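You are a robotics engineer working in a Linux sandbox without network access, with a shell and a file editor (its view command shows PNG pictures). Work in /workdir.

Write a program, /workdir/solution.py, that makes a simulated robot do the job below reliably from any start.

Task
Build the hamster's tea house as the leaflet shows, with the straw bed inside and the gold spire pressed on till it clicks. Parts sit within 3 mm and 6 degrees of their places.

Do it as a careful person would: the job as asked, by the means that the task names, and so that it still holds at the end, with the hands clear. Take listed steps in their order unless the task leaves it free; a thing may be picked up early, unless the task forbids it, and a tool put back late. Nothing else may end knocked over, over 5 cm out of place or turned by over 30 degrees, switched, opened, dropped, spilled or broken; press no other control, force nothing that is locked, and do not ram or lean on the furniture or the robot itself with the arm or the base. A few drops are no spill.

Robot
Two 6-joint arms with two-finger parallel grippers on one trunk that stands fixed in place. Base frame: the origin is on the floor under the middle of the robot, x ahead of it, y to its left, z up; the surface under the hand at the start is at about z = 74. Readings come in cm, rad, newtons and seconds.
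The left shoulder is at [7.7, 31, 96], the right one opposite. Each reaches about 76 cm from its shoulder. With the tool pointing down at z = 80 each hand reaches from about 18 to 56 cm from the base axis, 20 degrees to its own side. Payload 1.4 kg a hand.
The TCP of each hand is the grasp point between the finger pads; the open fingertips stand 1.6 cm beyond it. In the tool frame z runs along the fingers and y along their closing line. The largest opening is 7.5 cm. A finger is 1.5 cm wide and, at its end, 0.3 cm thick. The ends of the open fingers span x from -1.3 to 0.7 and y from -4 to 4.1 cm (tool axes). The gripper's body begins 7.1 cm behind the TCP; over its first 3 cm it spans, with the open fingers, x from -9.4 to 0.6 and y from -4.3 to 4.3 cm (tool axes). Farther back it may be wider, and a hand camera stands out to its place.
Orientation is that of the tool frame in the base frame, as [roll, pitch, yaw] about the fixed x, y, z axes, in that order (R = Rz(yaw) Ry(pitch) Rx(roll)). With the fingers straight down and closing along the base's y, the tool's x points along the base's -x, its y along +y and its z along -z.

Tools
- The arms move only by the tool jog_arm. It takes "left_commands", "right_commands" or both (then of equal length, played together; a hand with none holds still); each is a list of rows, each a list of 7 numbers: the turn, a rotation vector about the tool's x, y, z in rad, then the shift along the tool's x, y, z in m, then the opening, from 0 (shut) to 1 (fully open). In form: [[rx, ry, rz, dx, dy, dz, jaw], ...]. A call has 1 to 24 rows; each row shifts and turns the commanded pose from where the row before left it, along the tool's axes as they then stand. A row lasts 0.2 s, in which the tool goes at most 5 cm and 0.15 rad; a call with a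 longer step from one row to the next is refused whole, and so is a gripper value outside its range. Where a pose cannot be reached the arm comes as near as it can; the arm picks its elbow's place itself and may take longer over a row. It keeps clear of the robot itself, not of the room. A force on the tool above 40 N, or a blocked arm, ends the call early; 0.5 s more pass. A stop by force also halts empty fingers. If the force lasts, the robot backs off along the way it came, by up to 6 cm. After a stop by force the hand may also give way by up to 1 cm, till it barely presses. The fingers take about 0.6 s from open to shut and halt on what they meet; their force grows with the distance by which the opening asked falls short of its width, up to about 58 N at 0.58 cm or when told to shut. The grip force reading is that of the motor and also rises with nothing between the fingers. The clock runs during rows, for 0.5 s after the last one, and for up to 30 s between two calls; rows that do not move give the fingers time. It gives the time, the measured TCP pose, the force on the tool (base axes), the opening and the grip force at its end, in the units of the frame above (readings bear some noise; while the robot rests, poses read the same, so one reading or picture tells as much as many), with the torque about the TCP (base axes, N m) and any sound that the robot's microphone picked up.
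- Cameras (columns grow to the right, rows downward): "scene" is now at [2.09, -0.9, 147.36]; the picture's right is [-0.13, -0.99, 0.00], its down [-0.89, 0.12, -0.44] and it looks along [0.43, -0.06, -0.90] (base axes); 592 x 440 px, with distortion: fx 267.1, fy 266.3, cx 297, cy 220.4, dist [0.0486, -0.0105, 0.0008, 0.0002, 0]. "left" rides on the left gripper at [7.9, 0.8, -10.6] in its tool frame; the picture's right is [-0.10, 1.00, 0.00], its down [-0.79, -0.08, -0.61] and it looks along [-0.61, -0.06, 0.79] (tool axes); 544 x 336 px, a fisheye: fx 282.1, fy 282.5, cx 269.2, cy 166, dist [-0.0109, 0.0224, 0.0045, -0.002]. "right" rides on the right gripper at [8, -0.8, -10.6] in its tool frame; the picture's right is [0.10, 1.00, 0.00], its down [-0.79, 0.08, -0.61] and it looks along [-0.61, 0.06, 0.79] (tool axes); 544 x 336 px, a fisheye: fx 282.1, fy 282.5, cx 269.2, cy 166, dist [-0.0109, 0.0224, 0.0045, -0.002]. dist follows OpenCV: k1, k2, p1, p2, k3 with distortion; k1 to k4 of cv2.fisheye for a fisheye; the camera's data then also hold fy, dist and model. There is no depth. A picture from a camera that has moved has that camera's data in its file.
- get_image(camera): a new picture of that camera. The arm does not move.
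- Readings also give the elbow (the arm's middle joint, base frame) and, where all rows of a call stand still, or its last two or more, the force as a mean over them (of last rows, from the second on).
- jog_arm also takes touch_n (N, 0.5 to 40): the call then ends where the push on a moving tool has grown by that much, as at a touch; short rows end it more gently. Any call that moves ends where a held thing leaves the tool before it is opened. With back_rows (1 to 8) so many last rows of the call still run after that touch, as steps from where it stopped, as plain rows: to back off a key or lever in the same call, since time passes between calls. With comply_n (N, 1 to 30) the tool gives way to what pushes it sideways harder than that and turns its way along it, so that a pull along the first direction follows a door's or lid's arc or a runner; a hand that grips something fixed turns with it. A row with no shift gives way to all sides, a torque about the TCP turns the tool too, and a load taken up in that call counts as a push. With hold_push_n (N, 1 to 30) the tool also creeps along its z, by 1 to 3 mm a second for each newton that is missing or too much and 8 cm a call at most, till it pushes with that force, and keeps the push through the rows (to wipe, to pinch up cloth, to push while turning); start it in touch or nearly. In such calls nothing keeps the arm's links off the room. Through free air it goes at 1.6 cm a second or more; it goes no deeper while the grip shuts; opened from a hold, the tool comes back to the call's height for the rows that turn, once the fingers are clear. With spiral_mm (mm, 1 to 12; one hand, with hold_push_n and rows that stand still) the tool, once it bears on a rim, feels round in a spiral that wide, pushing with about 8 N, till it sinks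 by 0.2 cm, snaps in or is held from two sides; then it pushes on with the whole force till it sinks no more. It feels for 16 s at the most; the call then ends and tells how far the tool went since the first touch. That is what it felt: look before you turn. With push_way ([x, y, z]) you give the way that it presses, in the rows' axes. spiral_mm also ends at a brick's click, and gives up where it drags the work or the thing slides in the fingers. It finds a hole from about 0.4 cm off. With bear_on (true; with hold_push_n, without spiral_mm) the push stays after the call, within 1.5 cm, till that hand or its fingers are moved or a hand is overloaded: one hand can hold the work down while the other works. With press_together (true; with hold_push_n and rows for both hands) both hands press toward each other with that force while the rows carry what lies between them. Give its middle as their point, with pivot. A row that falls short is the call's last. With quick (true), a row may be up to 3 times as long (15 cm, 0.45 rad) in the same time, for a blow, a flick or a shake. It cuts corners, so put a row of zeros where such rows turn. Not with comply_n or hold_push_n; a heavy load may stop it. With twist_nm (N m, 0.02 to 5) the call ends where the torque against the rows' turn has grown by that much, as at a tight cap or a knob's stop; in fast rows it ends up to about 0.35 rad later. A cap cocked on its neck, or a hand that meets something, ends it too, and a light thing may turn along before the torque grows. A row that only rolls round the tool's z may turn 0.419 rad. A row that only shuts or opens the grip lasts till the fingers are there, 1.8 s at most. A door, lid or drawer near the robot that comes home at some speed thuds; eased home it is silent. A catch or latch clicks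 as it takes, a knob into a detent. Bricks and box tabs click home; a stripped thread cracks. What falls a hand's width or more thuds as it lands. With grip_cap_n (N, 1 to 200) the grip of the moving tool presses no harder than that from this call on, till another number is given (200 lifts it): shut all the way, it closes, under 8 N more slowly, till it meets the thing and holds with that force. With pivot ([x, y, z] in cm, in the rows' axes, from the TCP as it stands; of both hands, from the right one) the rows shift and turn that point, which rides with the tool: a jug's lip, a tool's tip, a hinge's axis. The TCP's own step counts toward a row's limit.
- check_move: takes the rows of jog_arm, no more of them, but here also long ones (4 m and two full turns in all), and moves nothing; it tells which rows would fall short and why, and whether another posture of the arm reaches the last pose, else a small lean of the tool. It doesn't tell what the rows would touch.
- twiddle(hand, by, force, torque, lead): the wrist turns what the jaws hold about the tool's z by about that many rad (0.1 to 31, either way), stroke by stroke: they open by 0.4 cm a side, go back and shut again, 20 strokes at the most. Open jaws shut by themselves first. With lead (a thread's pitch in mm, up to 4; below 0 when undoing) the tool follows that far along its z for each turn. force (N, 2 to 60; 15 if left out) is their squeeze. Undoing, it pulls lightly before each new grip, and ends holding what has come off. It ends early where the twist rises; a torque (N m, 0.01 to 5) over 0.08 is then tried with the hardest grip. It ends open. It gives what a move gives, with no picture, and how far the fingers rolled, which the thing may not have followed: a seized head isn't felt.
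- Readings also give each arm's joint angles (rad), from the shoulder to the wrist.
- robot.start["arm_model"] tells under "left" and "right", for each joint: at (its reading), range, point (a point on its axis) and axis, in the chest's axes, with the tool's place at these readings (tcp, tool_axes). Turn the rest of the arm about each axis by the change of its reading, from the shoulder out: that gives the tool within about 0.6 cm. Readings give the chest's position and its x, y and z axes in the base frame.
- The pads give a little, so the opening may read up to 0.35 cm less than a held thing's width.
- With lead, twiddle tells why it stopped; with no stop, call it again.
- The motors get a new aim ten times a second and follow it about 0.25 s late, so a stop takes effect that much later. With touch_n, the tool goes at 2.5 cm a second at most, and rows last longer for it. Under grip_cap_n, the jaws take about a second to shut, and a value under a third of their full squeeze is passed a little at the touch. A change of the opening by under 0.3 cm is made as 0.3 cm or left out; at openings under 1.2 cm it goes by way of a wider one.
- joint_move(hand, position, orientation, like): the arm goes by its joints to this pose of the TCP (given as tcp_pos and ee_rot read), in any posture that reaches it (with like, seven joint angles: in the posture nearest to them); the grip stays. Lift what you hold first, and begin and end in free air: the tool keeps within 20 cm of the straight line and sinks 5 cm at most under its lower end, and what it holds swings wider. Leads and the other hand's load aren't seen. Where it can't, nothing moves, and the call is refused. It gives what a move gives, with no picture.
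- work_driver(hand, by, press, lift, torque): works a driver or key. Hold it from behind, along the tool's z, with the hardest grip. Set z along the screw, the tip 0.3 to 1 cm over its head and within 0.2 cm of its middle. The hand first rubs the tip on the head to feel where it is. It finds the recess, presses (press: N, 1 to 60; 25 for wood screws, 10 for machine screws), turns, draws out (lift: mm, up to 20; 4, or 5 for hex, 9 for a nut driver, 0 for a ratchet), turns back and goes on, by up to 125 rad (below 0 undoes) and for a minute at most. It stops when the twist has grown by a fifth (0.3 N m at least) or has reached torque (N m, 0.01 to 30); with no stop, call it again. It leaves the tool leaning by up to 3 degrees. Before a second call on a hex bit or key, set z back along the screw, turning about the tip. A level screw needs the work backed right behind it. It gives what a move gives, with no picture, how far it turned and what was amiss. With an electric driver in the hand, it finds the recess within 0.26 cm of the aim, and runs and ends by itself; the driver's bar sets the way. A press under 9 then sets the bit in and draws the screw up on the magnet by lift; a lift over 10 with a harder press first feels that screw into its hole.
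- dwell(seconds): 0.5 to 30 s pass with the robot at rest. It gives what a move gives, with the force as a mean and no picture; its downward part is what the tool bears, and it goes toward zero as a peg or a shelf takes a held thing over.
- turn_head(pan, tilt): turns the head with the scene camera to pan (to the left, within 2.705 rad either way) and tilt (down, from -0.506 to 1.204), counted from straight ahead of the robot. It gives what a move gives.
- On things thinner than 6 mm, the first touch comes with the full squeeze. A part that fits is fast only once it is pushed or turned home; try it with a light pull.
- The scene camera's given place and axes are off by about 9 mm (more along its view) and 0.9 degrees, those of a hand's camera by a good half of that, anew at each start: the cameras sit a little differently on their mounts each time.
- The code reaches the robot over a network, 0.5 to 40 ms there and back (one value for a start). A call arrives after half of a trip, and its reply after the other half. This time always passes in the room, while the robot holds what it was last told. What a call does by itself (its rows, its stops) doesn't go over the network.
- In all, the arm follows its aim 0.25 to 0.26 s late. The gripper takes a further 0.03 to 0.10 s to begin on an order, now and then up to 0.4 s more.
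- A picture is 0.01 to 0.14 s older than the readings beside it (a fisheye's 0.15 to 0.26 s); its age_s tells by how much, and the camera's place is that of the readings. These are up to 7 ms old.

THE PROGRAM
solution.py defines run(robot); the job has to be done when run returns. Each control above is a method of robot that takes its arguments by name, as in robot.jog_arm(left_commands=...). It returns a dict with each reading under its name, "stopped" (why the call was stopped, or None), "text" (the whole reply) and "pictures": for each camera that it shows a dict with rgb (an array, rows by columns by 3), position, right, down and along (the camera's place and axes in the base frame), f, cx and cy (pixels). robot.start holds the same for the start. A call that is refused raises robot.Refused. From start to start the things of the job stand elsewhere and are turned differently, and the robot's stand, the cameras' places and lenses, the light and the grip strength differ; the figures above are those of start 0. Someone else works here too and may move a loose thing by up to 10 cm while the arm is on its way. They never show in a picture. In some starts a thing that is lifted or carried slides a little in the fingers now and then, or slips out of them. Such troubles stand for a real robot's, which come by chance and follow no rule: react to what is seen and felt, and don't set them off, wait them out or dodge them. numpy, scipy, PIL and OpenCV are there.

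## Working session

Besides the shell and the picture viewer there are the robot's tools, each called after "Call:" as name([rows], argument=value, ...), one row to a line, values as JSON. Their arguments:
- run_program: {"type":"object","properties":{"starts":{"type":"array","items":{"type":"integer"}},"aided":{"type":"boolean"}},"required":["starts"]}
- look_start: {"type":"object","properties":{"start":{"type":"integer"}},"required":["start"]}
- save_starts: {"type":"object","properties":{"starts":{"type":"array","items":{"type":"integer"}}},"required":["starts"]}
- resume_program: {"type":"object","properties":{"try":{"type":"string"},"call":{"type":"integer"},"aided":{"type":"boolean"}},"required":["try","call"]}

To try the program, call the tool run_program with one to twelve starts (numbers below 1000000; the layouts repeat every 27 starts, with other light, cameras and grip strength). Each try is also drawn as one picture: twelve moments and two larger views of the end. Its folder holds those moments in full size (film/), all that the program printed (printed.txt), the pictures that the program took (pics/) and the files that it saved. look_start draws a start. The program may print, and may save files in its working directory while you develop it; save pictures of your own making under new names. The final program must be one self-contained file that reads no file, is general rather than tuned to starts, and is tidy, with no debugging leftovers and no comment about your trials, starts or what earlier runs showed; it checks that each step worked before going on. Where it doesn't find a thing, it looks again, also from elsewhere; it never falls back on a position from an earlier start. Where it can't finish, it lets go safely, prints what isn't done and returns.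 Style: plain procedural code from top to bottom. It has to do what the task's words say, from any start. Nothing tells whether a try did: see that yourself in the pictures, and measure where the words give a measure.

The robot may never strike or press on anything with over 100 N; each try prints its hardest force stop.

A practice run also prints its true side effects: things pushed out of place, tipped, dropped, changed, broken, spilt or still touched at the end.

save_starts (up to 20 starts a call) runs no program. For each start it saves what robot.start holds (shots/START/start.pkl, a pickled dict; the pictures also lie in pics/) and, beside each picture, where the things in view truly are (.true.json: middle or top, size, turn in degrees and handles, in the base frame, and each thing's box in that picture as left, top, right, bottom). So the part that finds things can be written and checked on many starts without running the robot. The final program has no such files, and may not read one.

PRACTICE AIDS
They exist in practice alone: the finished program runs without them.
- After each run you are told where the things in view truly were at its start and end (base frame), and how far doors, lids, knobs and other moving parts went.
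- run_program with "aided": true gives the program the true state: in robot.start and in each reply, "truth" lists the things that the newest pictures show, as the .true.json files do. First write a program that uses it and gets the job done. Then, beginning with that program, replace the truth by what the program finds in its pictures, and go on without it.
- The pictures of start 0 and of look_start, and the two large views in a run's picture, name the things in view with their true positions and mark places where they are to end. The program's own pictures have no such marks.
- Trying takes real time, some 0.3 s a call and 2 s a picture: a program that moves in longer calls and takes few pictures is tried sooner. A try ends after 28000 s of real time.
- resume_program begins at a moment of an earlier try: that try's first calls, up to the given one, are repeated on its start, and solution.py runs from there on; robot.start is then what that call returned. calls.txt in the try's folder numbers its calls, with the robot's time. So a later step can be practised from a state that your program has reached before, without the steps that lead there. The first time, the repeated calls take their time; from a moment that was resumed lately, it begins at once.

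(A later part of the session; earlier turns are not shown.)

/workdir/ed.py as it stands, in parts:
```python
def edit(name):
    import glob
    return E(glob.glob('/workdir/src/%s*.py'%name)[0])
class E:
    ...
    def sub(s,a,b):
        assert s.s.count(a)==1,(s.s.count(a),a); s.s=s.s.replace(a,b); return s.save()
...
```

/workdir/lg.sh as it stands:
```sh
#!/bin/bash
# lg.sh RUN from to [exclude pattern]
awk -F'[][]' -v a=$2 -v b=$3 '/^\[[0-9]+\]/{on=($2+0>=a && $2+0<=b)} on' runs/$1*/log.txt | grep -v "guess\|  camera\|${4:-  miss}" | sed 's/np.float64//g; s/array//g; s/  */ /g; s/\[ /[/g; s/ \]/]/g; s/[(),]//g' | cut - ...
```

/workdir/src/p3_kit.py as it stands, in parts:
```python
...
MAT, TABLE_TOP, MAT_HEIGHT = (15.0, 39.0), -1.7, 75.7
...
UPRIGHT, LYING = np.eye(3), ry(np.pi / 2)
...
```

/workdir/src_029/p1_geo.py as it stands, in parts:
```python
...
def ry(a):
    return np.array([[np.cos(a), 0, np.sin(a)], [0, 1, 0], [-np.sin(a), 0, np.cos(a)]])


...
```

```bash
cd /workdir && cat src/p8_place.py src/p9_job.py
```

```text
# ---------------------------------------------------------------- putting in place

SHOULDER = np.eye(6)[1]
STIFFNESS = np.array([80, 80, 80, 10, 10, 10]) * 100.0  # N cm per rad


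def over(arm, seat, height=0.0):
    """The tool's pose that has the held part at this height over the seat."""
    return chain(lifted(seat, height), undo((arm['held']['R'], arm['held']['t'])))


def lead_point(arm):
    """The point of the held part that meets the seat first, in the tool's frame."""
    return arm['held']['R'] @ arm['held']['kind']['entry'] + arm['held']['t']


def height_over(arm, seat):
    return -difference(over(arm, seat), world(arm['tool']), lead_point(arm))[2]


def seat_for(arm, seats):
    """The seat that is easiest to reach with the part as it is held, or None."""
    part = arm['held']
    costs = [strain(arm, over(arm, seat), seat[2] + HOVER) + 0.8 * seat[3] for seat in seats]
    for k in np.argsort(costs)[:40]:
        there = node(*seats[k][:2], part['model'])
        if costs[k] < np.inf and finger_room(arm, over(arm, seats[k]), there, arm['width'], obstacles(part))[0] < np.inf:
            return seats[k]
    return None


def watch(arm, seat):
    """Brings the other hand to where its camera sees the held part go into the seat, across the holder's own view."""
    part, watcher = arm['held'], other(arm)
    sort = part['kind']
    if watcher['held'] is not None:
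        return [arm]
    poses = [over(arm, seat, height) for height in (0, seat[2] + HOVER)]
    entry = seat[1] + sort['entry'] + seat[2] * Z
    points = entry + np.array([[x, y, z] for x in SIGNS for y in SIGNS for z in (0.3, 1.5)]) * [sort['span'], sort['span'], 1]
    pose = viewpoint(watcher, points, obstacles(part) + arm['fingers'] + arm['body'], (24, 28, 33, 39, 46, 53),
                     (35, 25, 45, 55, 15, 5), entry - world(arm['eye'])[1], [joints_for(arm, pose)[0] for pose in poses])
    log('watch', pose and show(pose))  #D
    if pose is None:
        return [arm]
    travel(watcher, pose)
    if watcher['gap'] < 6:
        set_jaws(watcher, 7.5)
    return [arm, watcher]


def look_at_load(arms, scale):
    """Finds how the part sits between the pads, where it may have slid or swivelled."""
    part = arms[0]['held']
    spread = leeway((0.2, 0.04, 0.2), (0.8, 2 if part['kind'] is SPIRE else 4, 3 if part['kind'] is TOP_ROOF else 0.8))
    return look(arms, part, scale * spread, Z, 4 + 8 * scale)[0]


def on_arc(arm, seat, height):
    """The tool's pose at a height over a seat's mouth, on the arc by which the shoulder alone lowers the part into it."""
    q = joints_for(arm, over(arm, seat, seat[2] - 0.05))[0]
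    rate = difference(tool_pose(arm, q + 1e-3 * SHOULDER), tool_pose(arm, q), lead_point(arm))[2] * 1e3
    return tool_pose(arm, q + (height + 0.05) / rate * SHOULDER)


def line_up(arms, seat, height, coarse):
    """Brings the held part to a height over its seat's mouth, as the cameras see it."""
    arm = arms[0]
    slack = np.array([0.09 if coarse else 0.06, 0.2, 1.0, np.clip(4 / arm['held']['kind']['span'], 0.6, 2)])
    for turn in range(6):
        goal, point = over(arm, seat, seat[2] + height) if coarse else on_arc(arm, seat, height), lead_point(arm)
        log('line up', coarse, turn, difference(goal, world(arm['tool']), point) * [1, 1, 1, 57, 57, 57])  #D
        if turn and not joint_step(arm, goal, point, 1.5 * slack).any():
            return
        if joints_for(arm, over(arm, seat, seat[2] + height))[1] < 0.2:
            raise Trouble('the seat is out of reach with this grip')
        if turn == 0 and height_over(arm, seat) > seat[2] + height + 1:
            glide(arm, lifted(goal, 0.3), 0.8)
        trim(arm, goal, point, slack * [1, 1, 1.3, 1] if turn else slack * [1.6, 1, 0.7, 1])
        look_at_load(arms, 0.4)
    if np.linalg.norm(difference(goal, world(arm['tool']), lead_point(arm))[:2]) > 0.4:
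        raise Trouble('the %s cannot be lined up' % arm['held']['kind']['name'])


def lower(arm, seat):
    """Lets the held part down, by small taps till it has entered the seat and then with a light push.
    Gives the height at which it has come to rest."""
    point, stick = lead_point(arm), arm['stick'].copy()
    stalled, least = 0, np.inf
    while stalled < 6:
        height = height_over(arm, seat)
        stalled, least = stalled + 1 if height > least - 0.03 else 0, min(least, height)
        log('  lower', height, difference(over(arm, seat), world(arm['tool']), point) * [1, 1, 1, 57, 57, 57], 'F', S['reply'][arm['name'] + '_contact_force'])  #D
        if height < 0.03:
            break
        if height > seat[2] - 0.25:
            tap(arm, joint_step(arm, on_arc(arm, seat, height - seat[2] - 0.14), point, (0.12, 0.05, 2, 2)))
        else:
            goal = over(arm, seat, max(height - (0.35 if height > seat[2] - 0.8 or height < 1 else 0.8), -0.15))
            nudge(arm, joint_step(arm, goal, point, (0.15, 0.1, 1.5, 1.5)), 2.0)
    arm['stick'] = stick
    return height


def clicked():
    return 'snap' in S['heard'] or 'click' in S['heard']


def unhand(arm):
    """Opens the fingers where they are."""
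    part, arm['held'] = arm['held'], None
    rest(arm)
    if part is not None:
        attach(part, None)
    set_jaws(arm, max(arm['gap'], arm['width']) + 1.2)


def grip_higher(arm):
    """Shifts the fingers up a part that stands in its seat, if they reach so low that they would bear on its base."""
    part = arm['held']
    R, t = world(part)
    lowest = ((hand_points(arm, arm['q'], arm['gap'])[0] - t) @ R[:, 2]).min()
    log('lowest', lowest)  #D
    if lowest < 0.2:
        unhand(arm)
        trim(arm, lifted(world(arm['tool']), 0.55 - lowest), FINGER_END * Z, (0.08, 0.1, 2, 2))
        attach(part, arm['tool'])
        arm['held'] = part
        set_jaws(arm, 0)


def press(arm, seat):
    """Pushes the held part straight down, harder and harder. Tells whether it has clicked."""
    if not clicked():
        grip_higher(arm)
    for force in range(4, 28, 2):
        give = -force * joint_slopes(arm, lead_point(arm))[2] / STIFFNESS
        if clicked() or not command(arm, [arm['q'] + give + np.clip(give, -FRICTION, FRICTION)] * 2):
            break
        log('  press', force, height_over(arm, seat), difference(over(arm, seat), world(arm['tool']), lead_point(arm)) * [1, 1, 1, 57, 57, 57], 'F', S['reply'][arm['name'] + '_contact_force'], clicked())  #D
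    rest(arm)
    return clicked()


def insert(arms, seat):
    """Lines the held part up and lowers it. Where it catches on the rim, it is lifted and tried a little to the side."""
    arm, S['heard'], mouth = arms[0], '', seat[2]
    pins = arm['held']['kind']['pins'] * (mouth > 1)
    for aside in [np.zeros(3)] * 2 + list(lathe((0.1, 0), n=6)[[0, 3, 1, 4, 2, 5]]):
        aimed = (seat[0], seat[1] + aside, mouth, seat[3])
        if pins:
            line_up(arms, aimed, pins + 0.4, True)
        line_up(arms, aimed, 0.45, False)
        lower(arm, aimed)
        look_at_load(arms, 0.4)
        height = height_over(arm, seat)
        log('lowered', height, difference(seat, world(arm['held'])) * [1, 1, 1, 57, 57, 57])  #D
        if press(arm, seat) if arm['held']['kind'] is SPIRE and height < seat[2] - 0.12 else height < max(0.18, 0.1 * seat[2]):
            return
        mouth = np.clip(height, seat[2], seat[2] + 0.3)
        rise(arm, max(mouth + pins + 1 - height, 0.5), 0.5)
        anchor(arm)
        look_at_load(arms, 1)
    raise Trouble('the %s does not go in' % arm['held']['kind']['name'])


def let_go(arm):
    unhand(arm)
    rise(arm, 4, 0.8)


def set_down(arm, seat):
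    """Puts the held part on the mat."""
    part = arm['held']
    look_at_load([arm], 1)
    glide(arm, over(arm, seat, 0.8), 0.8)
    trim(arm, over(arm, seat, 0.5), lead_point(arm), (0.3, 0.2, 1.5, 3))
    lower(arm, seat)
    let_go(arm)
    if part['R'][2, 2] > 0.9:
        part['R'], part['t'] = on_mat(part['kind'], rotm(np.cross(part['R'][:, 2], Z)) @ part['R'], middle_of(part) * [1, 1, 0])
    if not recheck(arm, part, True):
        raise Trouble('the %s has rolled away' % part['kind']['name'])


def sits(arms, part, seat):
    """Whether the cameras see a part in its place, and not stuck on its way down."""
    home = part['R'], part['t'] = lifted(seat, -seat[3])
    views, share = look(arms, part, leeway(0.1, 1.2), home[1])
    for height in np.arange(seat[3], 0.3, -0.4):
        best, part['R'], part['t'] = dict(part), *lifted(home, height)
        stuck = fit_widening(part, views, [part], leeway(0.12, 1.2), part['t'], 6, 3, (1,))
        log('  stuck at', height, stuck, part['t'][2] - home[1][2])  #D
        if stuck > share + 0.1:
            share = stuck
        else:
            part.update(best)
    miss = difference(home, world(part))
    log('placed', share, miss * [1, 1, 1, 57, 57, 57])  #D
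    part['fixed'] = share > 0.2
    return share > 0.2 and np.linalg.norm(miss[:3]) < 0.28 and np.degrees(np.linalg.norm(miss[3:])) < 4


def place(arm, seat, base):
    """Takes the held part to a seat, which is on the board or on a base, and sees that it stays there."""
    part = arm['held']
    travel(arm, over(arm, seat, seat[2] + HOVER))
    if not seat[2]:
        return set_down(arm, seat)
    arms = watch(arm, seat)
    views = look_at_load(arms, 1)
    if base is not None:
        on_base = chain(undo(world(base)), seat)
        fit_widening(base, views, [base], leeway((0.1, 0.1, 0.05), (0.5, 0.5, 1)), base['t'], 6, 3, (1,))
        seat = (*chain(world(base), on_base), *seat[2:])
    try:
        insert(arms, seat)
    except Trouble:
        if holding(arm):  # otherwise the part may yet have dropped into its seat
            raise
    let_go(arm)
    if not sits(arms, part, seat):
        rise(arm, 3, 1.5)
        if not sits(arms, part, seat):
            raise Trouble('the %s has not stayed in its place' % part['kind']['name'])
    if part['kind'] is SPIRE and not clicked():
        raise Trouble('the spire has not clicked')
# ---------------------------------------------------------------- the job

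def new_part(sort, at=None):
    """A part in its holder, or one that has yet to be found."""
    part = node(t=(0, 0, -50) if at is None else at, model=sort['model'])
    part.update(kind=sort, fixed=at is not None, lost=at is None, built=False, failures=[])
    S['things'].append(part)
    return part


def set_board(board):
    """Takes the board's pose in the robot's frame into each arm's faults."""
    R, t = undo(board)
    for arm in S['arms']:
        arm['fault'][0], arm['fault'][6:9] = rotv(R)[2], R @ arm['foot'] + t - arm['foot']
    take_readings(S['reply'])


def set_up(robot):
    S.update(robot=robot, reply=robot.start, heard='', gain={}, scene=node(), room=[node(model=TABLE), node(model=ROOM_WALL)],
             arms=[new_arm(robot.start, 'left', 1), new_arm(robot.start, 'right', -1)],
             things=[dict(node(model=model), fixed=True) for model in (board_model(), floor_model())])
    S['parts'] = dict(
        bed=[new_part(BED)], posts=[new_part(POST, at) for at in POST_HOLDERS],
        paper=[new_part(LONG_WALL, PAPER_HOLDER)], doorway=[new_part(LONG_WALL, DOOR_HOLDER)],
        windows=[new_part(SHORT_WALL, at) for at in WINDOW_HOLDERS], railings=[new_part(RAIL, at) for at in RAIL_HOLDERS],
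        wide_roof=[new_part(WIDE_ROOF)], storey=[new_part(STOREY)], top_roof=[new_part(TOP_ROOF)], spire=[new_part(SPIRE)])
    set_board((np.eye(3), np.array([45, 0, MAT_HEIGHT])))


def survey():
    """Finds the board, tells the hands where they are, and notes where the loose parts lie."""
    first = [make_view(S['robot'].start['pictures'][arm['name']], arm['name'], arm['eye']) for arm in S['arms']]
    for arm in S['arms']:
        anchor(arm)
        set_jaws(arm, 7.5)
        if not follow(arm, paced(straight(arm, world(arm['tool']), parked(arm)), 3.5)):
            raise Trouble('the %s arm was stopped' % arm['name'])
    for pan, tilt in ((0, 1.05), (0.3, 0.9), (-0.3, 0.9), (0, 0.7)):
        S['robot'].turn_head(pan=pan, tilt=tilt)
        S['robot'].dwell(seconds=0.5)
        board = find_board(S['robot'].get_image(camera='scene')['pictures']['scene'])
        if board is not None:
            break
    else:
        raise Trouble('the mat with the kit is not to be seen')
    set_board(board)
    view = scene_view()
    S['room'].append(find_leaflet(view))
    for name in ('wide_roof', 'top_roof', 'storey', 'bed', 'spire'):
        spot(view, S['parts'][name][0])
    snap([view], outline(view, sights(), S['things'], 3), 'scene')  #D
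    for arm, start_view in zip(S['arms'], first):
        for y in (4, 14, -4):
            travel(arm, viewpoint(arm, np.array([[0, y * arm['side'], DECK]]), [], (32, 35), (70, 60, 50)))
            rest(arm, 3)
            if calibrate(arm, [start_view, take_view(arm['name'], arm['eye'])]) > 0.6 and look([arm])[0][0]['share'] > 0.3:
                break
        else:
            raise Trouble('the %s hand does not recognise the board' % arm['name'])
        park(arm)


def steps():
    """The leaflet's steps: a part, what it goes on (the board if nothing is named), its turn and place on that, and how deep."""
    parts = S['parts']
    todo = [(parts['bed'][0], None, 0, (MIDDLE, 0, DECK), 0.3)]
    todo += [(post, None, 0, at, 1.0) for post, at in zip(parts['posts'], POST_HOLES)]
    todo += [(wall, None, np.pi / 2, (MIDDLE, y, DECK), 7.2) for wall, y in zip(parts['windows'], (-SIDE, SIDE))]
    todo += [(parts['doorway'][0], None, 0, (FRONT, 0, DECK), 7.2), (parts['paper'][0], None, 0, (BACK, 0, DECK), 7.2)]
    todo += [(rail, None, 0, (VERANDA, y, 0.2), 1.0) for rail, y in zip(parts['railings'], (5, -5))]
    return todo + [(parts['wide_roof'][0], None, 0, (MIDDLE, 0, DECK + 6.55), 1.0),
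                   (parts['storey'][0], parts['wide_roof'][0], 0, (0, 0, 1.2), 1.7),
                   (parts['top_roof'][0], parts['storey'][0], 0, (0, 0, 2.8), 0.8),
                   (parts['spire'][0], parts['top_roof'][0], 0, (0, 0, 4.2), 0.9)]


def resting_places(part):
    return [seat for _, seats in stations(part) for seat in seats]


def recover():
    """After a step has gone wrong: draws the hands up, and gives up a part that is no longer between the fingers."""
    for arm in S['arms']:
        part = arm['held']
        if part is not None and holding(arm):
            rise(arm, 2, 0.8)
        elif part is not None or arm['jaw'] == 0:
            let_go(arm)
            if part is not None and np.linalg.norm((part['t'] - part['from'][1])[:2]) < 1:
                part['R'], part['t'], part['fixed'] = part['from']
            elif part is not None:
                (part['R'], part['t']), part['lost'] = on_mat(part['kind'], part['R'], part['t'] * [1, 1, 0]), True


def bring(part, seats, base=None):
    """Brings a part to one of the seats, by way of others where it has to be gripped anew."""
    setbacks, upset = 0, False
    for _ in range(14):
        try:
            if upset:
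                recover()
                upset = False
            arm = next((arm for arm in S['arms'] if arm['held'] is part), None)
            if arm is None:
                arm = pick(part, seats)
            else:
                look_at_load([arm], 1)
                seat = None if setbacks in (3, 6) else seat_for(arm, seats)
                arm['bound'] = seat or seat_for(arm, resting_places(part)) or arm['bound']
            arrived = any(arm['bound'] is seat for seat in seats)
            place(arm, arm['bound'], base if arrived else None)
            part['failures'], aside = [], other(arm)['held']
            if aside is not None:
                bring(aside, aside['holder'])
            if arrived:
                return
        except Trouble as trouble:
            log('TROUBLE', trouble)  #D
            setbacks, upset = setbacks + 1, True
            if setbacks > 7:
                raise
    raise Trouble('the %s cannot be brought to its place' % part['kind']['name'])


def lay_down(arm):
    """Lets go of a part safely: in a holder or on a free spot if one can be reached, else on what lies under it."""
    part = arm['held']
    seat = seat_for(arm, resting_places(part))
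    try:
        if seat is not None:
            place(arm, seat, None)
    except Trouble:
        recover()
    if arm['held'] is not None:
        R, t = world(part)
        points = part['kind']['skin'] @ R.T + t
        air = (points[:, 2] - ground(t, 2 * part['kind']['radius'], obstacles(part))(points)).min()
        glide(arm, lifted(world(arm['tool']), 0.2 - air), 0.8)
        let_go(arm)


def empty_hands():
    for arm in S['arms']:
        if arm['held'] is not None:
            lay_down(arm)


def clear_the_way(part, later):
    """Moves a loose part to a free place now, if the house, the mat or the later parts will be in the way of gripping it."""
    try:
        if part['lost'] or part['kind'] is SPIRE:
            locate(part)
        things, S['things'] = S['things'], S['things'][:2] + [node(model=HOUSE)] + later
        hemmed_in = any_grip(part, 16) is None
        S['things'] = things
        log('hemmed in', part['kind']['name'], hemmed_in)  #D
        if hemmed_in and resting_places(part):
            bring(part, resting_places(part))
    except Trouble as trouble:
        print('Left for later:', trouble)
        recover()
        empty_hands()


def install(part, base, yaw, at, depth):
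    """A wall is let go before it is quite down. It slides the rest of the way, and only if it runs in both grooves."""
    pose = chain(world(base or node()), (rz(yaw), np.array(at, float)))
    drops = (2, 3, 4.5) if depth > 5 else (0,)
    bring(part, [seat for drop in drops for seat in seats_at(part['kind'], pose, depth, drop)], base)
    part['built'] = True


def withdraw():
    """Leaves both hands empty and clear of the work."""
    for action in (recover, empty_hands, lambda: park(S['arms'][0]), lambda: park(S['arms'][1])):
        try:
            action()
        except (Trouble, S['robot'].Refused) as trouble:
            print('While withdrawing:', trouble)


def run(robot):
    robot = Recorder(robot)  #D
    cv2.setNumThreads(1)
    set_up(robot)
    try:
        survey()
        checkpoint('surveyed')  #D
        late = [step[0] for step in steps()[-3:]]
        for k in (2, 1, 0):
            clear_the_way(late[k], late[k + 1:])
        for step in steps():
            S['next'] = sum(step[0]['built'] for step in steps()); checkpoint('step %d %s' % (S['next'], step[0]['kind']['name']))  #D
            install(*step)
        print('The tea house is built.')
    except (Trouble, robot.Refused) as trouble:
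        log(traceback.format_exc())  #D
        print('Stopped: %s. Not in place: %s.' % (trouble, ', '.join(step[0]['kind']['name'] for step in steps() if not step[0]['built'])))
    withdraw()
    view = scene_view(); snap([view], outline(view, sights(), S['things'], 3), 'end'); checkpoint('end')  #D
```

```bash
cd /workdir && cat pf.py pf2.py off.py s5.py sm.sh ed.py; ./sm.sh 029 3 | tail -70
```

```text
from off import *
import cProfile,pstats
restore('029_start25',978)
for a in S['arms']: a['barred']=[]
part=S['parts']['spire'][0]
print(show(world(part)))
part['R'],part['t']=rotm(np.radians([-85.7,57,85.7])),np.array([-6.09,-11.22,0.73])
_,base,yaw,at,depth=steps()[-1]
seats=seats_at(SPIRE,chain(world(base),(rz(yaw),np.array(at,float))),depth)
t=time.time(); g=any_grip(part); print('any',g and (g['arm']['name'],g['cost'],g['opening'],show(chain(world(part),g['hold']))),time.time()-t)
pr=cProfile.Profile(); pr.enable(); t=time.time()
p=plan_move(part,seats,2); pr.disable()
print(p and (p['arm']['name'],p['cost'],show(p['seat'])),time.time()-t)
pstats.Stats(pr).sort_stats('cumtime').print_stats(14)
from off import *
restore('029_start25',978)
for a in S['arms']: a['barred']=[]
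part=S['parts']['spire'][0]
part['R'],part['t']=rotm(np.radians([-85.7,57,85.7])),np.array([-6.09,-11.22,0.73])
_,base,yaw,at,depth=steps()[-1]
seats=seats_at(SPIRE,chain(world(base),(rz(yaw),np.array(at,float))),depth)
known={}; n=0
for pose,leading in stations(part):
    if pose[0][2,2]>0.9: continue
    n+=1
    if n>24: break
    there=dict(part,R=pose[0],t=pose[1],failures=[],**{'for':part})
    f=grip_options(part,leading); s=grip_options(there,seats)
    a=plan_grip(part,leading,np.inf,known); t=time.time(); b=plan_move(there,seats,1)
    print(pose[1].round(1),pose[0][:,2].round(1),round(f[0][0],1),s and round(s[0][0],1),a and (a['arm']['name'],round(a['cost'],1)),b and (b['arm']['name'],round(b['cost'],1),show(b['seat'])),round(time.time()-t,1),flush=True)
import sys,pickle,glob,json,time
import build
exec(compile(build.source(),'sol','exec'))
from show import grid
cv2.setNumThreads(1)
DEV['dir']='/workdir/v'; DEV['snaps']=False
class Start:
    class Refused(Exception): pass
    def __init__(s,n): s.start=pickle.load(open(f'shots/{n}/start.pkl','rb'))
from tl import things as truth_things
def floor_of(s):
    T=truth_things(s)
    for t in T:
        if 'floor' in t['name']: return t['centre'][:2]
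    for t in T:
        if 'doorway' in t['name']: return [round(t['centre'][0]+.8,1),round(t['centre'][1]-21.5,1)]
    for t in T:
        if 'paper' in t['name']: return [round(t['centre'][0]-5.2,1),round(t['centre'][1]-30,1)]
    p=[t['centre'] for t in T if 'railing' in t['name']]
    return [round(max(c[0] for c in p)+2.5,1),round(p[0][1]+32.5,1)]
NAMES=dict(bed='straw',wide_roof='wide',storey='storey',top_roof='pointed',spire='spire')
def true_of(s,key):
    F=np.r_[floor_of(s),75.7]
    for t in truth_things(s):
        if NAMES[key] in t['name']: return np.array(t['centre'])-F,t['yaw'],t['tilt']
class Diverged(Exception): pass
def rundir(run): return glob.glob(f'/workdir/runs/{run}*')[0]
def load_rec(run):
    d=rundir(run); rec=pickle.load(open(d+'/rec.pkl','rb'))
    files=sorted(glob.glob(d+'/pics/*.png'),key=lambda f:int(f.split('/')[-1].split('_')[0]))
    first=[f for f in files if f.split('/')[-1].startswith('000_')]; rest_=[f for f in files if f not in first]; k=0
    for n,name,kw,r in rec:
        if isinstance(r,dict):
            for c,p in r['pictures'].items():
                if name=='start': p['file']=([f for f in first if c in f.split('/')[-1]] or [None])[0]
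                elif k<len(rest_):
                    while k<len(rest_)-1 and not (c in rest_[k].split('/')[-1] and np.allclose(json.load(open(rest_[k][:-3]+'json'))['position'],p['position'])): k+=1
                    p['file']=rest_[k]; k+=1
    return {n:(name,kw,r) for n,name,kw,r in rec}
def with_rgb(r):
    r=dict(r); r['pictures']={c:dict(p,rgb=cv2.imread(p['file'])[...,::-1].copy()) for c,p in r['pictures'].items() if p.get('file')}; return r
class Replay:
    class Refused(Exception): pass
    def __init__(s,run,n=0):
        s.rec=load_rec(run); s.start=with_rgb(s.rec[min(s.rec)][2]); DEV['n']=n
    def __getattr__(s,name):
        def call(**k):
            DEV['n']+=1
            if DEV['n'] not in s.rec or s.rec[DEV['n']][0]!=name: raise Diverged(DEV['n'],name)
            r=s.rec[DEV['n']][2]
            if isinstance(r,str): raise s.Refused(r)
            return with_rgb(r)
        return call
def restore(run,n):
    S.clear(); S.update(loads(open(rundir(run)+'/ck_%04d.pkl'%n,'rb').read())); S['robot']=Replay(run,n); return S['robot']
def view_at(n):
    """the picture of call n on the present state's camera"""
    r=with_rgb(S['robot'].rec[n][2]); c,p=list(r['pictures'].items())[0]
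    return make_view(p,c,S['scene'] if c=='scene' else S['arms'][c=='right']['eye'])
import types
def replay(run,n,stop,fn):
    """replays fn from checkpoint n; gives (views,lines) of the snap at call `stop`"""
    restore(run,n); got={}
    class Done(Exception): pass
    def sn(views,lines,label=''):
        if DEV['n']>=stop: got.update(views=views,lines=lines); raise Done
    g=globals(); old=g['snap']; g['snap']=sn
    try: fn()
    except Done: pass
    g['snap']=old
    return got['views'],got['lines']
def wire(im,view,things,sc,col=(0,255,255)):
    for th in things:
        R,t=world(th); m=th['model']
        for a,b in m['points'][m['edges']]:
            p=(project(view,np.linspace(a,b,6)@R.T+t)+.5)*sc-.5
            if view['lens']['model']=='fisheye': p=np.array(im.shape[1::-1])-1-p
            cv2.polylines(im,[np.round(p*16).astype('i4')],False,col,1,cv2.LINE_AA,4)
    return im
def nextstep(): install(*steps()[S['next']])
def pts(make,g): return np.vstack([c for c,_ in make(g)])
def bundle(G,jobs,free,keys,reach=4,sig=.3,spacing=3):
    allth={id(t):t for j in jobs for t in j[1]}.values()
    L=gather(jobs,free,reach,spacing); cols=np.zeros((len(L['job']),len(keys))); cache={}
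    for j,(v,things,wanted) in enumerate(jobs):
        for k,th in enumerate(things):
            m=(L['job']==j)&(L['number']==k)
            if not m.any() or 'make' not in th: continue
            if id(th['make']) not in cache:
                p0=pts(th['make'],G); cache[id(th['make'])]=[(pts(th['make'],{**G,key:G[key]+.01})-p0)/.01 for key in keys]
            e=th['model']['edges'][L['edge'][m]]; s=L['share'][m][:,None]; R=world(th)[0]
            for c,d in enumerate(cache[id(th['make'])]):
                if not d.any(): continue
                D=(d[e[:,0]]*(1-s)+d[e[:,1]]*s)@R.T
                cols[m,c]=((project(v,L['point'][m]+1e-3*D)-L['pixel'][m])*L['normal'][m]).sum(1)*1e3*sig
    L['slopes']=np.hstack([L['slopes'],cols])
    start=np.concatenate([t['step'] for t in free]+[np.zeros(len(keys))])
    step,firm=settle(L,start,np.zeros_like(start),(reach/2,reach/3,reach/3,reach/4))
    for k,t in enumerate(free): set_step(t,(start+step)[6*k:6*k+6])
    sd=np.sqrt(np.diag(np.linalg.inv(firm)))[6*len(free):]*sig
    for c,key in enumerate(keys): G[key]+=step[6*len(free)+c]*sig
    remake(G,allth)
    print('met',L['met'][L['clear']].mean().round(3),'rms',L['miss'][L['met']].std().round(3),' '.join('%s=%.2f(%.2f)'%(k,G[k],e) for k,e in zip(keys,sd)))
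    return L
def remake(G,things):
    sh={}
    for th in things:
        if 'make' in th:
            if id(th['make']) not in sh: sh[id(th['make'])]=shape(th['make'](G))
            th['model']=sh[id(th['make'])]
def collect(run,n,stop,fn=None):
    """replays from checkpoint n; gives frozen (n, views, things) of each look up to call `stop`"""
    restore(run,n); got=[]
    class Done(Exception): pass
    def sn(views,lines,label=''):
        th=[dict(node(*world(t),t['model']),kind=t.get('kind'),fixed=t.get('fixed'),held=t['parent'] is not None) for t in sights()]
        got.append((DEV['n'],[dict(node(*world(v)),lens=v['lens'],rgb=v['rgb'].astype('f2')) for v in views],th))
        if DEV['n']>=stop: raise Done
    g=globals(); old=g['snap']; g['snap']=sn
    try: (fn or nextstep)()
    except (Done,Diverged,Trouble) as e: print(run,n,'ended',DEV['n'],type(e).__name__,e)
    g['snap']=old
    return got
def thaw(v):
    v['rgb']=v['rgb'].astype('f4'); v['maps']=colour_maps(v['rgb']); return v
from off import *
from s2 import frozen
import s2, re
for d in sorted(glob.glob('runs/029_*')):
    run=d.split('/')[1]; txt=open(d+'/log.txt').read()
    if 'step 14' not in txt: continue
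    txt=txt[txt.index('step 14'):]
    cks=sorted(glob.glob(d+'/ck_*')); s2.restore(run,int(cks[0][-8:-4])); L=pickle.load(open(d+'/looks.pkl','rb')); ns=[l[0] for l in L]
    done=0
    for m in re.finditer(r'\[(\d+)\] find spire \S+ t \[(.*?)\] r \[(.*?)\]\n\[\d+\] plan',txt):
        n=int(m[1]); t,R=np.array(m[2].split(),float),rotm(np.radians(np.array(m[3].split(),float)))
        if R[2,2]>0.9 or done>=3: continue
        done+=1
        k=ns.index(n); vs=[]
        for l in (L[k],L[k+1]):
            S['gain']=dict(l[3]); vs.append(frozen(run,l[0],L,l[1],l[2])[0])
        p=S['parts']['spire'][0]; p['R'],p['t']=R,t; out=[]
        for a,b in ((1,0),(0,1)):
            p['R'],p['t']=R,t; DEV['out']=io.StringIO()
            merit=find_in(vs[a],p,[vs[b]]); g={}
            for x in re.finditer(r'guess spire \[.*?\] \S+ (\S+) t \[.*?\] r \[(.*?)\]',DEV['out'].getvalue()):
                tilt=degrees_between(rotm(np.radians(np.array(x[2].split(),float)))[:,2],Z); key=int(round(tilt/18)*18); g[key]=max(g.get(key,0),float(x[1]))
            out.append('%.0f %s'%(degrees_between(p['R'][:,2],Z),g))
        print(run[9:],n,'single %.0f'%degrees_between(R[:,2],Z),'angle %.0f'%degrees_between(vs[0]['t']-t,vs[1]['t']-t),'|',' | '.join(out),flush=True)
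#!/bin/bash
# sm.sh RUN : calls per step and troubles
for d in runs/$1*; do echo -n "${d##*start}: "; awk '/=====/{n=substr($1,2)+0; if(p!="") printf "%d%s ", n-p, (k>1?"(x" k ")":""); p=n; k=0} /\] lowered/{k++} /TROUBLE|STOP|REFUSED/{t=t "\n      " substr($0,1,110)} END{print "| real " r t} /===== end/{r=$(NF-2)}' $d/log.txt | head -${2:-8}; done
def edit(name):
    import glob
    return E(glob.glob('/workdir/src/%s*.py'%name)[0])
class E:
    def __init__(s,p): s.p=p; s.s=open(p).read()
    def sub(s,a,b):
        assert s.s.count(a)==1,(s.s.count(a),a); s.s=s.s.replace(a,b); return s.save()
    def span(s,a,b,new):
        i=s.s.index(a); j=s.s.index(b,i+1) if b else len(s.s); s.s=s.s[:i]+new+s.s[j:]; return s.save()
    def func(s,name,new):
        import re
        m=re.search(r'^def %s\(.*?(?=^\S|\Z)'%name,s.s,re.S|re.M) if False else None
        i=s.s.index('def %s('%name); lines=s.s[i:].split('\n'); k=1
        while k<len(lines) and (lines[k]=='' or lines[k][0]==' '): k+=1
        s.s=s.s[:i]+(new.strip('\n')+'\n\n\n' if new else '')+'\n'.join(lines[k:]); return s.save()
    def save(s): open(s.p,'w').write(s.s); return s
14: 11 77 87 58 86(x2) 60 74 64 55 61 63 55 153(x3) 115 92 112 | real 2232.77
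      [947] TROUBLE the seat is out of reach with this grip
      [1061] STOP left stopped in row 10 (left hand): the held thing left the tool; the commanded pose is now the me
15: 11 53 148(x2) 53 54 77 64 81 101 91 82 88(x2) 65 82 92 123 | real 2304.92
16: 6 52 69 49 64 46 75 69 61 76 82 64 78 68 54 170 | real 2197.68
17: 12 61 66 63 52 62 92 85 84 60 62 63 70 87 76 153 | real 2320.56
20: 6 50 153(x2) 104 53 61 60 71 76 150(x3) 58 56 69 77 62 167(x2) | real 2468.51
22: 6 64 90 62 69 49 65 81 74 69 79 167 | real 1484.41
      [748] STOP left None ["left hand out of reach, approached as far as the arm can: row 7 (row 7: the arm would m
      [750] STOP left None ["left hand out of reach, approached as far as the arm can: row 2 (row 2: the arm would m
23: 7 70 79 108(x2) 99(x2) 54 79 84 67 60 65 71 155 66 58 174 | real 2858.40
      [962] TROUBLE the wide roof cannot be lined up
25: 12 48 60 60 61 64 80 64 63 69 90 85 61 70 67 586 | real 5973.54
      [1245] TROUBLE the spire cannot be drawn clear
26: 6 73 84 48 57 48 92(x2) 53 71 170(x2) 59 78 66 68 81 237(x2) | real 2659.85
      [669] TROUBLE the wall cannot be lined up
      [1138] TROUBLE the spire does not lie still
62: 38 59 62 49 56 50 78 71 90 88 107(x2) 121 60 74 66 250 | real 2898.44
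      [797] STOP left None ["left hand out of reach, approached as far as the arm can: row 7 (row 7: the arm would m
      [799] STOP left None ["left hand out of reach, approached as far as the arm can: row 1 (row 1: the arm would m
78: 6 38 65 70 76 66 55 84 74 85 61 122 | real 1413.54
      [722] STOP left None ["left hand out of reach, approached as far as the arm can: row 5 (row 5: the arm would m
      [724] STOP left None ["left hand out of reach, approached as far as the arm can: row 1 (row 1: the arm would m
90: 6 62 133(x2) 130(x2) 73 45 62 102 85 179(x3) 60 62 76 66 74 176 | real 2791.67
      [248] TROUBLE the seat is out of reach with this grip
```

```bash
cd /workdir && timeout 550 python3 pf2.py 2>&1 | tail -40
```

```text
[ -9.5 -16.    1.1] [ 1.   0.  -0.3] -0.1 [] ('right', np.float64(5.0)) None 6.0
[ -9.1 -17.1   1.1] [ 0.7  0.7 -0.3] -0.1 7.2 ('left', np.float64(2.0)) None 6.0
[ -8.  -17.5   1.1] [ 0.   1.  -0.3] -0.2 6.3 ('left', np.float64(1.9)) None 6.1
[ -6.9 -17.1   1.1] [-0.7  0.7 -0.3] -0.2 6.6 ('right', np.float64(1.5)) None 10.6
[ -6.5 -16.    1.1] [-1.   0.  -0.3] -0.1 6.4 ('right', np.float64(1.4)) None 8.4
[ -6.9 -14.9   1.1] [-0.7 -0.7 -0.3] -0.0 7.5 None ('left', np.float64(10.2), 't [ -8.36 -16.21   0.19] r [-3.9 14.6 29.8]') 7.4
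[ -8.  -14.5   1.1] [-0.  -1.  -0.3] 0.0 7.6 None None 5.5
[ -9.1 -14.9   1.1] [ 0.7 -0.7 -0.3] -0.0 7.4 ('right', np.float64(1.5)) None 7.2
[ -9.5 -12.    1.1] [ 1.   0.  -0.3] -0.1 [] ('right', np.float64(6.0)) None 6.5
[ -9.1 -13.1   1.1] [ 0.7  0.7 -0.3] -0.1 7.4 ('left', np.float64(4.7)) None 5.3
[ -8.  -13.5   1.1] [ 0.   1.  -0.3] -0.2 7.0 ('left', np.float64(1.9)) None 5.7
[ -6.9 -13.1   1.1] [-0.7  0.7 -0.3] -0.2 7.4 ('right', np.float64(2.5)) None 12.6
[ -6.5 -12.    1.1] [-1.   0.  -0.3] -0.1 6.4 ('right', np.float64(5.1)) None 10.7
[ -6.9 -10.9   1.1] [-0.7 -0.7 -0.3] -0.0 7.4 None ('left', np.float64(10.2), 't [ -8.36 -16.21   0.19] r [-3.9 14.6 29.8]') 7.3
[ -8.  -10.5   1.1] [-0.  -1.  -0.3] 0.0 [] None None 5.8
[ -9.1 -10.9   1.1] [ 0.7 -0.7 -0.3] 0.0 7.4 ('right', np.float64(2.3)) None 10.2
[-9.5 12.   1.1] [ 1.   0.  -0.3] 0.3 [] None None 4.8
[-9.1 10.9  1.1] [ 0.7  0.7 -0.3] 2.0 [] ('left', np.float64(4.7)) None 6.9
[-8.  10.5  1.1] [ 0.   1.  -0.3] -0.1 6.6 None None 6.6
[-6.9 10.9  1.1] [-0.7  0.7 -0.3] -0.0 13.3 None None 6.7
[-6.5 12.   1.1] [-1.   0.  -0.3] -0.0 [] ('left', np.float64(5.3)) None 7.0
[-6.9 13.1  1.1] [-0.7 -0.7 -0.3] 0.0 7.2 ('left', np.float64(3.1)) ('left', np.float64(14.0), 't [ -8.36 -16.21   0.19] r [-3.9 14.6 29.8]') 8.8
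[-8.  13.5  1.1] [-0.  -1.  -0.3] -0.0 7.3 ('left', np.float64(2.0)) None 5.3
[-9.1 13.1  1.1] [ 0.7 -0.7 -0.3] 0.6 8.9 None None 4.1
```

```bash
cd /workdir && python3 - <<'E'
from ed import edit
edit('p3').sub("[(UPRIGHT, 12), (ry(1.88), 1), (LYING, 1)], rocks=0.26)","[(UPRIGHT, 12), (ry(1.88), 1), (LYING, 1)], rocks=0.35)")
E
timeout 550 python3 pf2.py 2>&1 | tail -40
```

```text
[ -9.5 -16.    1.1] [ 1.   0.  -0.3] -0.1 [] ('right', np.float64(5.0)) None 6.5
[ -9.1 -17.1   1.1] [ 0.7  0.7 -0.3] -0.1 7.2 ('left', np.float64(2.0)) None 6.3
[ -8.  -17.5   1.1] [ 0.   1.  -0.3] -0.2 6.3 ('left', np.float64(1.9)) None 6.5
[ -6.9 -17.1   1.1] [-0.7  0.7 -0.3] -0.2 6.6 ('right', np.float64(1.5)) ('left', np.float64(8.9), 't [ -8.27 -12.48   0.25] r [-10.5  18.2  59.4]') 8.5
[ -6.5 -16.    1.1] [-1.   0.  -0.3] -0.1 6.4 ('right', np.float64(1.4)) ('left', np.float64(10.7), 't [ -8.27 -12.48   0.25] r [-10.5  18.2  59.4]') 10.1
[ -6.9 -14.9   1.1] [-0.7 -0.7 -0.3] -0.0 7.5 None ('left', np.float64(8.9), 't [ -8.48 -16.27   0.25] r [-5.2 19.6 29.7]') 5.8
[ -8.  -14.5   1.1] [-0.  -1.  -0.3] 0.0 7.6 None None 6.2
[ -9.1 -14.9   1.1] [ 0.7 -0.7 -0.3] -0.0 7.4 ('right', np.float64(1.5)) ('right', np.float64(9.1), 't [ -8.48 -11.73   0.25] r [  5.2  19.6 -29.7]') 8.1
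[ -9.5 -12.    1.1] [ 1.   0.  -0.3] -0.1 [] ('right', np.float64(6.0)) None 6.9
[ -9.1 -13.1   1.1] [ 0.7  0.7 -0.3] -0.1 7.4 ('left', np.float64(4.7)) None 5.6
[ -8.  -13.5   1.1] [ 0.   1.  -0.3] -0.2 7.0 ('left', np.float64(1.9)) None 6.1
[ -6.9 -13.1   1.1] [-0.7  0.7 -0.3] -0.2 7.4 ('right', np.float64(2.5)) ('right', np.float64(9.1), 't [ -8.48 -11.73   0.25] r [  5.2  19.6 -29.7]') 14.2
[ -6.5 -12.    1.1] [-1.   0.  -0.3] -0.1 6.4 ('right', np.float64(5.1)) ('right', np.float64(9.2), 't [-12.27 -15.52   0.25] r [ 10.5  18.2 -59.4]') 9.3
[ -6.9 -10.9   1.1] [-0.7 -0.7 -0.3] -0.0 7.4 None ('left', np.float64(8.9), 't [ -8.48 -16.27   0.25] r [-5.2 19.6 29.7]') 5.5
[ -8.  -10.5   1.1] [-0.  -1.  -0.3] 0.0 [] None None 6.2
[ -9.1 -10.9   1.1] [ 0.7 -0.7 -0.3] 0.0 7.4 ('right', np.float64(2.3)) ('right', np.float64(9.1), 't [ -8.48 -11.73   0.25] r [  5.2  19.6 -29.7]') 10.5
[-9.5 12.   1.1] [ 1.   0.  -0.3] 0.3 [] None None 5.0
[-9.1 10.9  1.1] [ 0.7  0.7 -0.3] 2.0 [] ('left', np.float64(4.7)) ('left', np.float64(9.3), 't [ -8.48 -16.27   0.25] r [-5.2 19.6 29.7]') 5.4
[-8.  10.5  1.1] [ 0.   1.  -0.3] -0.1 6.6 None ('left', np.float64(9.4), 't [ -8.48 -16.27   0.25] r [-5.2 19.6 29.7]') 5.5
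[-6.9 10.9  1.1] [-0.7  0.7 -0.3] -0.0 13.3 None None 6.5
[-6.5 12.   1.1] [-1.   0.  -0.3] -0.0 [] ('left', np.float64(5.3)) None 7.2
[-6.9 13.1  1.1] [-0.7 -0.7 -0.3] 0.0 7.2 ('left', np.float64(3.1)) ('left', np.float64(12.8), 't [ -8.48 -12.27   0.25] r [-5.2 19.6 29.7]') 9.5
[-8.  13.5  1.1] [-0.  -1.  -0.3] -0.0 7.3 ('left', np.float64(2.0)) None 5.7
[-9.1 13.1  1.1] [ 0.7 -0.7 -0.3] 0.6 8.9 None None 4.2
```

```bash
cd /workdir && python3 - <<'E'
from ed import edit
edit('p5').sub("key=lambda way: way[:2])[:24]:","key=lambda way: way[:2])[:24 * stops]:")
edit('p6').sub("""        surfaces.append((lambda points: heights.min(), np.zeros(3)))
""","""        surfaces += [(lambda points, z=z: z, np.zeros(3)) for z in (TABLE_TOP, 0) if np.abs(heights - z).min() < 0.1]
""")
E
timeout 570 python3 s5.py 2>&1 | tail -40
```

```text
14 1141 single 90 angle 63 | 90 {90: 0.88, 108: 0.74, 0: 0.52} | 90 {90: 0.85, 108: 0.65}
15 1171 single 90 angle 78 | 90 {90: 0.93, 108: 0.56, 0: 0.43} | 90 {90: 0.85, 108: 0.59}
16 942 single 108 angle 50 | 90 {108: 0.71, 90: 0.75, 0: 0.41} | 90 {108: 0.68, 90: 0.79}
16 952 single 106 angle 63 | 90 {108: 0.72, 90: 0.83, 0: 0.36} | 90 {108: 0.66, 90: 0.81}
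16 962 single 105 angle 62 | 90 {108: 0.74, 90: 0.8, 0: 0.39} | 90 {108: 0.65, 90: 0.79}
17 1024 single 107 angle 52 | 90 {108: 0.75, 90: 0.77} | 90 {108: 0.74, 90: 0.78}
17 1035 single 107 angle 55 | 90 {108: 0.77, 90: 0.8} | 90 {108: 0.75, 90: 0.81}
17 1046 single 108 angle 63 | 90 {108: 0.74, 90: 0.77} | 90 {108: 0.65, 90: 0.69}
20 1135 single 90 angle 64 | 90 {90: 0.84, 108: 0.57, 0: 0.45} | 90 {90: 0.72, 108: 0.53}
23 1153 single 108 angle 76 | 108 {108: 0.56, 90: 0.45, 0: 0.34} | 108 {108: 0.46, 90: 0.39, 0: 0.2}
23 1165 single 108 angle 79 | 108 {108: 0.4, 90: 0.32} | 108 {108: 0.83, 90: 0.62}
23 1217 single 107 angle 50 | 108 {108: 0.75, 90: 0.67, 0: 0.49} | 108 {108: 0.76, 90: 0.61}
25 984 single 90 angle 48 | 90 {90: 0.8, 108: 0.69, 0: 0.5} | 90 {90: 0.75, 108: 0.58}
25 1048 single 90 angle 44 | 90 {90: 0.82, 108: 0.7, 0: 0.48} | 90 {90: 0.78, 108: 0.62, 0: 0.4}
25 1120 single 90 angle 47 | 90 {90: 0.7, 0: 0.54, 108: 0.6} | 90 {90: 0.72, 108: 0.43}
26 1083 single 107 angle 51 | 107 {108: 0.73, 90: 0.67, 0: 0.43} | 107 {108: 0.56, 90: 0.37, 0: 0.27}
26 1093 single 107 angle 47 | 107 {108: 0.78, 90: 0.67, 0: 0.5} | 107 {108: 0.56, 90: 0.4, 0: 0.34}
26 1103 single 107 angle 47 | 107 {108: 0.82, 90: 0.67, 0: 0.46} | 107 {108: 0.59, 90: 0.42, 0: 0.33}
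62 1099 single 108 angle 64 | 108 {108: 0.76, 90: 0.66, 0: 0.45} | 108 {108: 0.71, 90: 0.44}
62 1146 single 108 angle 62 | 108 {108: 0.83, 90: 0.64, 0: 0.53} | 108 {108: 0.71, 90: 0.5}
62 1187 single 108 angle 65 | 108 {108: 0.83, 90: 0.67, 0: 0.48} | 108 {108: 0.71, 90: 0.5}
90 1244 single 107 angle 46 | 90 {108: 0.65, 90: 0.77, 0: 0.36} | 90 {108: 0.6, 90: 0.73}
90 1254 single 90 angle 65 | 90 {90: 0.85, 108: 0.67, 0: 0.61} | 90 {90: 0.79, 108: 0.54}
90 1299 single 108 angle 59 | 108 {108: 0.91, 90: 0.76, 0: 0.46} | 108 {108: 0.87, 90: 0.68}
```

```bash
cd /workdir && cat s4.py | head -30; ./lg.sh 029_start26 1078 1140 'miss \|widen\|follow\|guess' 200 | head -70
```

```text
# side looks at the lying spire: raw crop, and wires of the best fit for each rest
from off import *
from s2 import frozen
import s2, re
cases=[('029_start16',942),('029_start17',1024),('029_start26',1083),('029_start90',1244),('029_start14',1141),('029_start62',1146),('029_start62',1099),('029_start90',1299)]
ims=[]
for run,n in cases:
    cks=sorted(glob.glob(rundir(run)+'/ck_*')); s2.restore(run,int(cks[0][-8:-4])); L=pickle.load(open(rundir(run)+'/looks.pkl','rb'))
    _,poses,th,gain=[l for l in L if l[0]==n][0]; S['gain']=dict(gain)
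    v=frozen(run,n,L,poses,th)[0]; p=S['parts']['spire'][0]
    m=re.search(r'\[%d\] find spire \S+ t \[(.*?)\] r \[(.*?)\]'%n,open(rundir(run)+'/log.txt').read())
    p['t'],p['R']=np.array(m[1].split(),float),rotm(np.radians(np.array(m[2].split(),float)))
    h,sc=26,6; c=project(v,middle_of(p)).astype(int); im=np.clip(v['rgb'],0,255).astype('u1')[::-1,::-1,::-1]; c=np.array(im.shape[1::-1])-1-c
    im=cv2.resize((255*(im/255.)**0.8).astype('u1'),None,fx=sc,fy=sc,interpolation=cv2.INTER_CUBIC)
    for w in (0,1):
        a=wire(im.copy(),v,[p],sc) if w else im
        a=np.pad(a,((h*sc,)*2,(h*sc,)*2,(0,0)))[c[1]*sc:(c[1]+2*h)*sc,c[0]*sc:(c[0]+2*h)*sc].copy()
        cv2.putText(a,'%s %d %.0f'%(run[9:],n,degrees_between(p['R'][:,2],Z)),(5,20),0,0.6,(0,255,255),2); ims.append(a)
grid(ims,4)
[1078] look ['left' 0.89 [0.07 -0.01 -0.07 0.04 0.08 -0.04] 'right' 0.75 [-0.01 -0.02 0.02 -0.01 -0.02 -0.07]]
[1078] part pointed roof 0.76 [0.03 0.03 0.03 0.15 -0.27 -0.09] t [1.57 0.06 11.7] r [-0.3 -0.2 89.7]
[1078] placed 0.76 [-0.03 -0.03 -0.03 -0.15 0.27 0.09]
[1078] ===== step 14 spire robot t 1318.20 real 1838.63 cpu 158.96
[1083] look ['right' 0.66 [-0.31 -1.49 0.8  -0.04 -0.16 -0.31]]
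[1083] find spire 0.78 t [-12.5 -34.13 1.05] r [29.7 104.3 -21.6]
[1083] plan right 11.80 open 3.70 lean 17.46 t [-11.43 -34.79 2.02] r [-44.5 -156.9 -7.] to t [-12.36 -15.79 0.19] r [3.9 14.6 -29.8] 0 0
[1088] look ['right' 0.92 [0.82 0.92 -0.47 0.34 0.83 -0.03]]
[1088] part spire 0.82 [0.09 0.62 -0.04 -0.1 0.01 -18.39] t [-12.09 -33.14 1.01] r [46.6 99.6 -34.2]
[1093] look ['right' 0.68 [-0.13 -0.51 0.11 -0.11 -0.05 -0.07]]
[1093] find spire 0.72 t [-12.39 -34.02 1.] r [29.8 104.1 -21.8]
[1093] plan right 11.95 open 3.70 lean 17.22 t [-11.34 -34.68 1.97] r [-44.8 -157.1 -6.9] to t [-12.36 -15.79 0.19] r [3.9 14.6 -29.8] 0 0
[1098] look ['right' 0.86 [0.  0.35 -0.18 0.05 0.42 0.13]]
[1098] part spire 0.82 [0.03 0.5 -0.04 -0.2 0. -17.14] t [-12.07 -33.17 0.95] r [45.4 99.7 -33.7]
[1103] look ['right' 0.69 [0.04 -0.28 0.17 -0.19 -0.19 -0.08]]
[1103] find spire 0.61 t [-12.28 -33.86 0.94] r [32.1 103.3 -23.8]
[1103] plan right 12.66 open 3.70 lean 16.95 t [-11.25 -34.56 1.93] r [-48.6 -156.3 -7.2] to t [-12.36 -15.79 0.19] r [3.9 14.6 -29.8] 0 0
[1108] look ['right' 0.89 [-0.13 0.18 -0.14 0.07 0.26 0.01]]
[1108] part spire 0.85 [-0.05 0.39 -0. -0.06 0.1 -13.79] t [-12.08 -33.19 0.94] r [44.7 99.8 -33.3]
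[1113] look ['right' 0.71 [0.09 -0.12 0.19 -0.12 -0.22 0.01]]
[1113] find spire 0.72 t [-12.4 -34.01 0.93] r [28.7 103.9 -21.4]
[1113] plan right 12.16 open 3.70 lean 16.79 t [-11.34 -34.64 1.92] r [-43.6 -157.8 -6.3] to t [-12.36 -15.79 0.19] r [3.9 14.6 -29.8] 0 0
[1118] look ['right' 0.88 [-0.01 0.1  -0.13 -0.08 0.21 -0.05]]
[1118] part spire 0.85 [0.03 0.48 -0.03 -0.29 -0.09 -17.68] t [-12.07 -33.16 0.9] r [44.8 99.3 -33.7]
[1123] look ['right' 0.67 [0.  -0.11 0.12 -0.08 -0.06 0.08]]
[1123] find spire 0.67 t [-12.35 -33.95 0.89] r [27.5 103.6 -20.9]
[1123] plan right 12.26 open 3.70 lean 16.34 t [-11.29 -34.56 1.89] r [-42.3 -158.5 -5.8] to t [-12.36 -15.79 0.19] r [3.9 14.6 -29.8] 0 0
[1128] look ['right' 0.89 [0.02 0.06 -0.1  0.07 0.09 -0.13]]
[1128] part spire 0.87 [-0.03 0.38 -0.03 -0.47 -0.19 -19.45] t [-12.05 -33.17 0.85] r [45.1 98.6 -34.6]
[1133] look ['right' 0.71 [-0.  -0.05 0.07 -0.02 -0.05 0.06]]
[1133] find spire 0.65 t [-12.17 -33.63 0.85] r [35.4 101.3 -27.3]
[1133] plan right 13.04 open 2.70 lean 15.78 t [-11.22 -34.39 1.86] r [-54.8 -155.5 -7.1] to t [-12.36 -15.79 0.19] r [3.9 14.6 -29.8] 0 0
[1138] look ['right' 0.9 [-0.19 0.03 -0.15 0.08 0.21 -0.01]]
[1138] part spire 0.90 [-0.07 0.25 -0. -0.08 0.01 -9.67] t [-12.06 -33.18 0.85] r [44.2 98.7 -34.]
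[1138] TROUBLE the spire does not lie still
```

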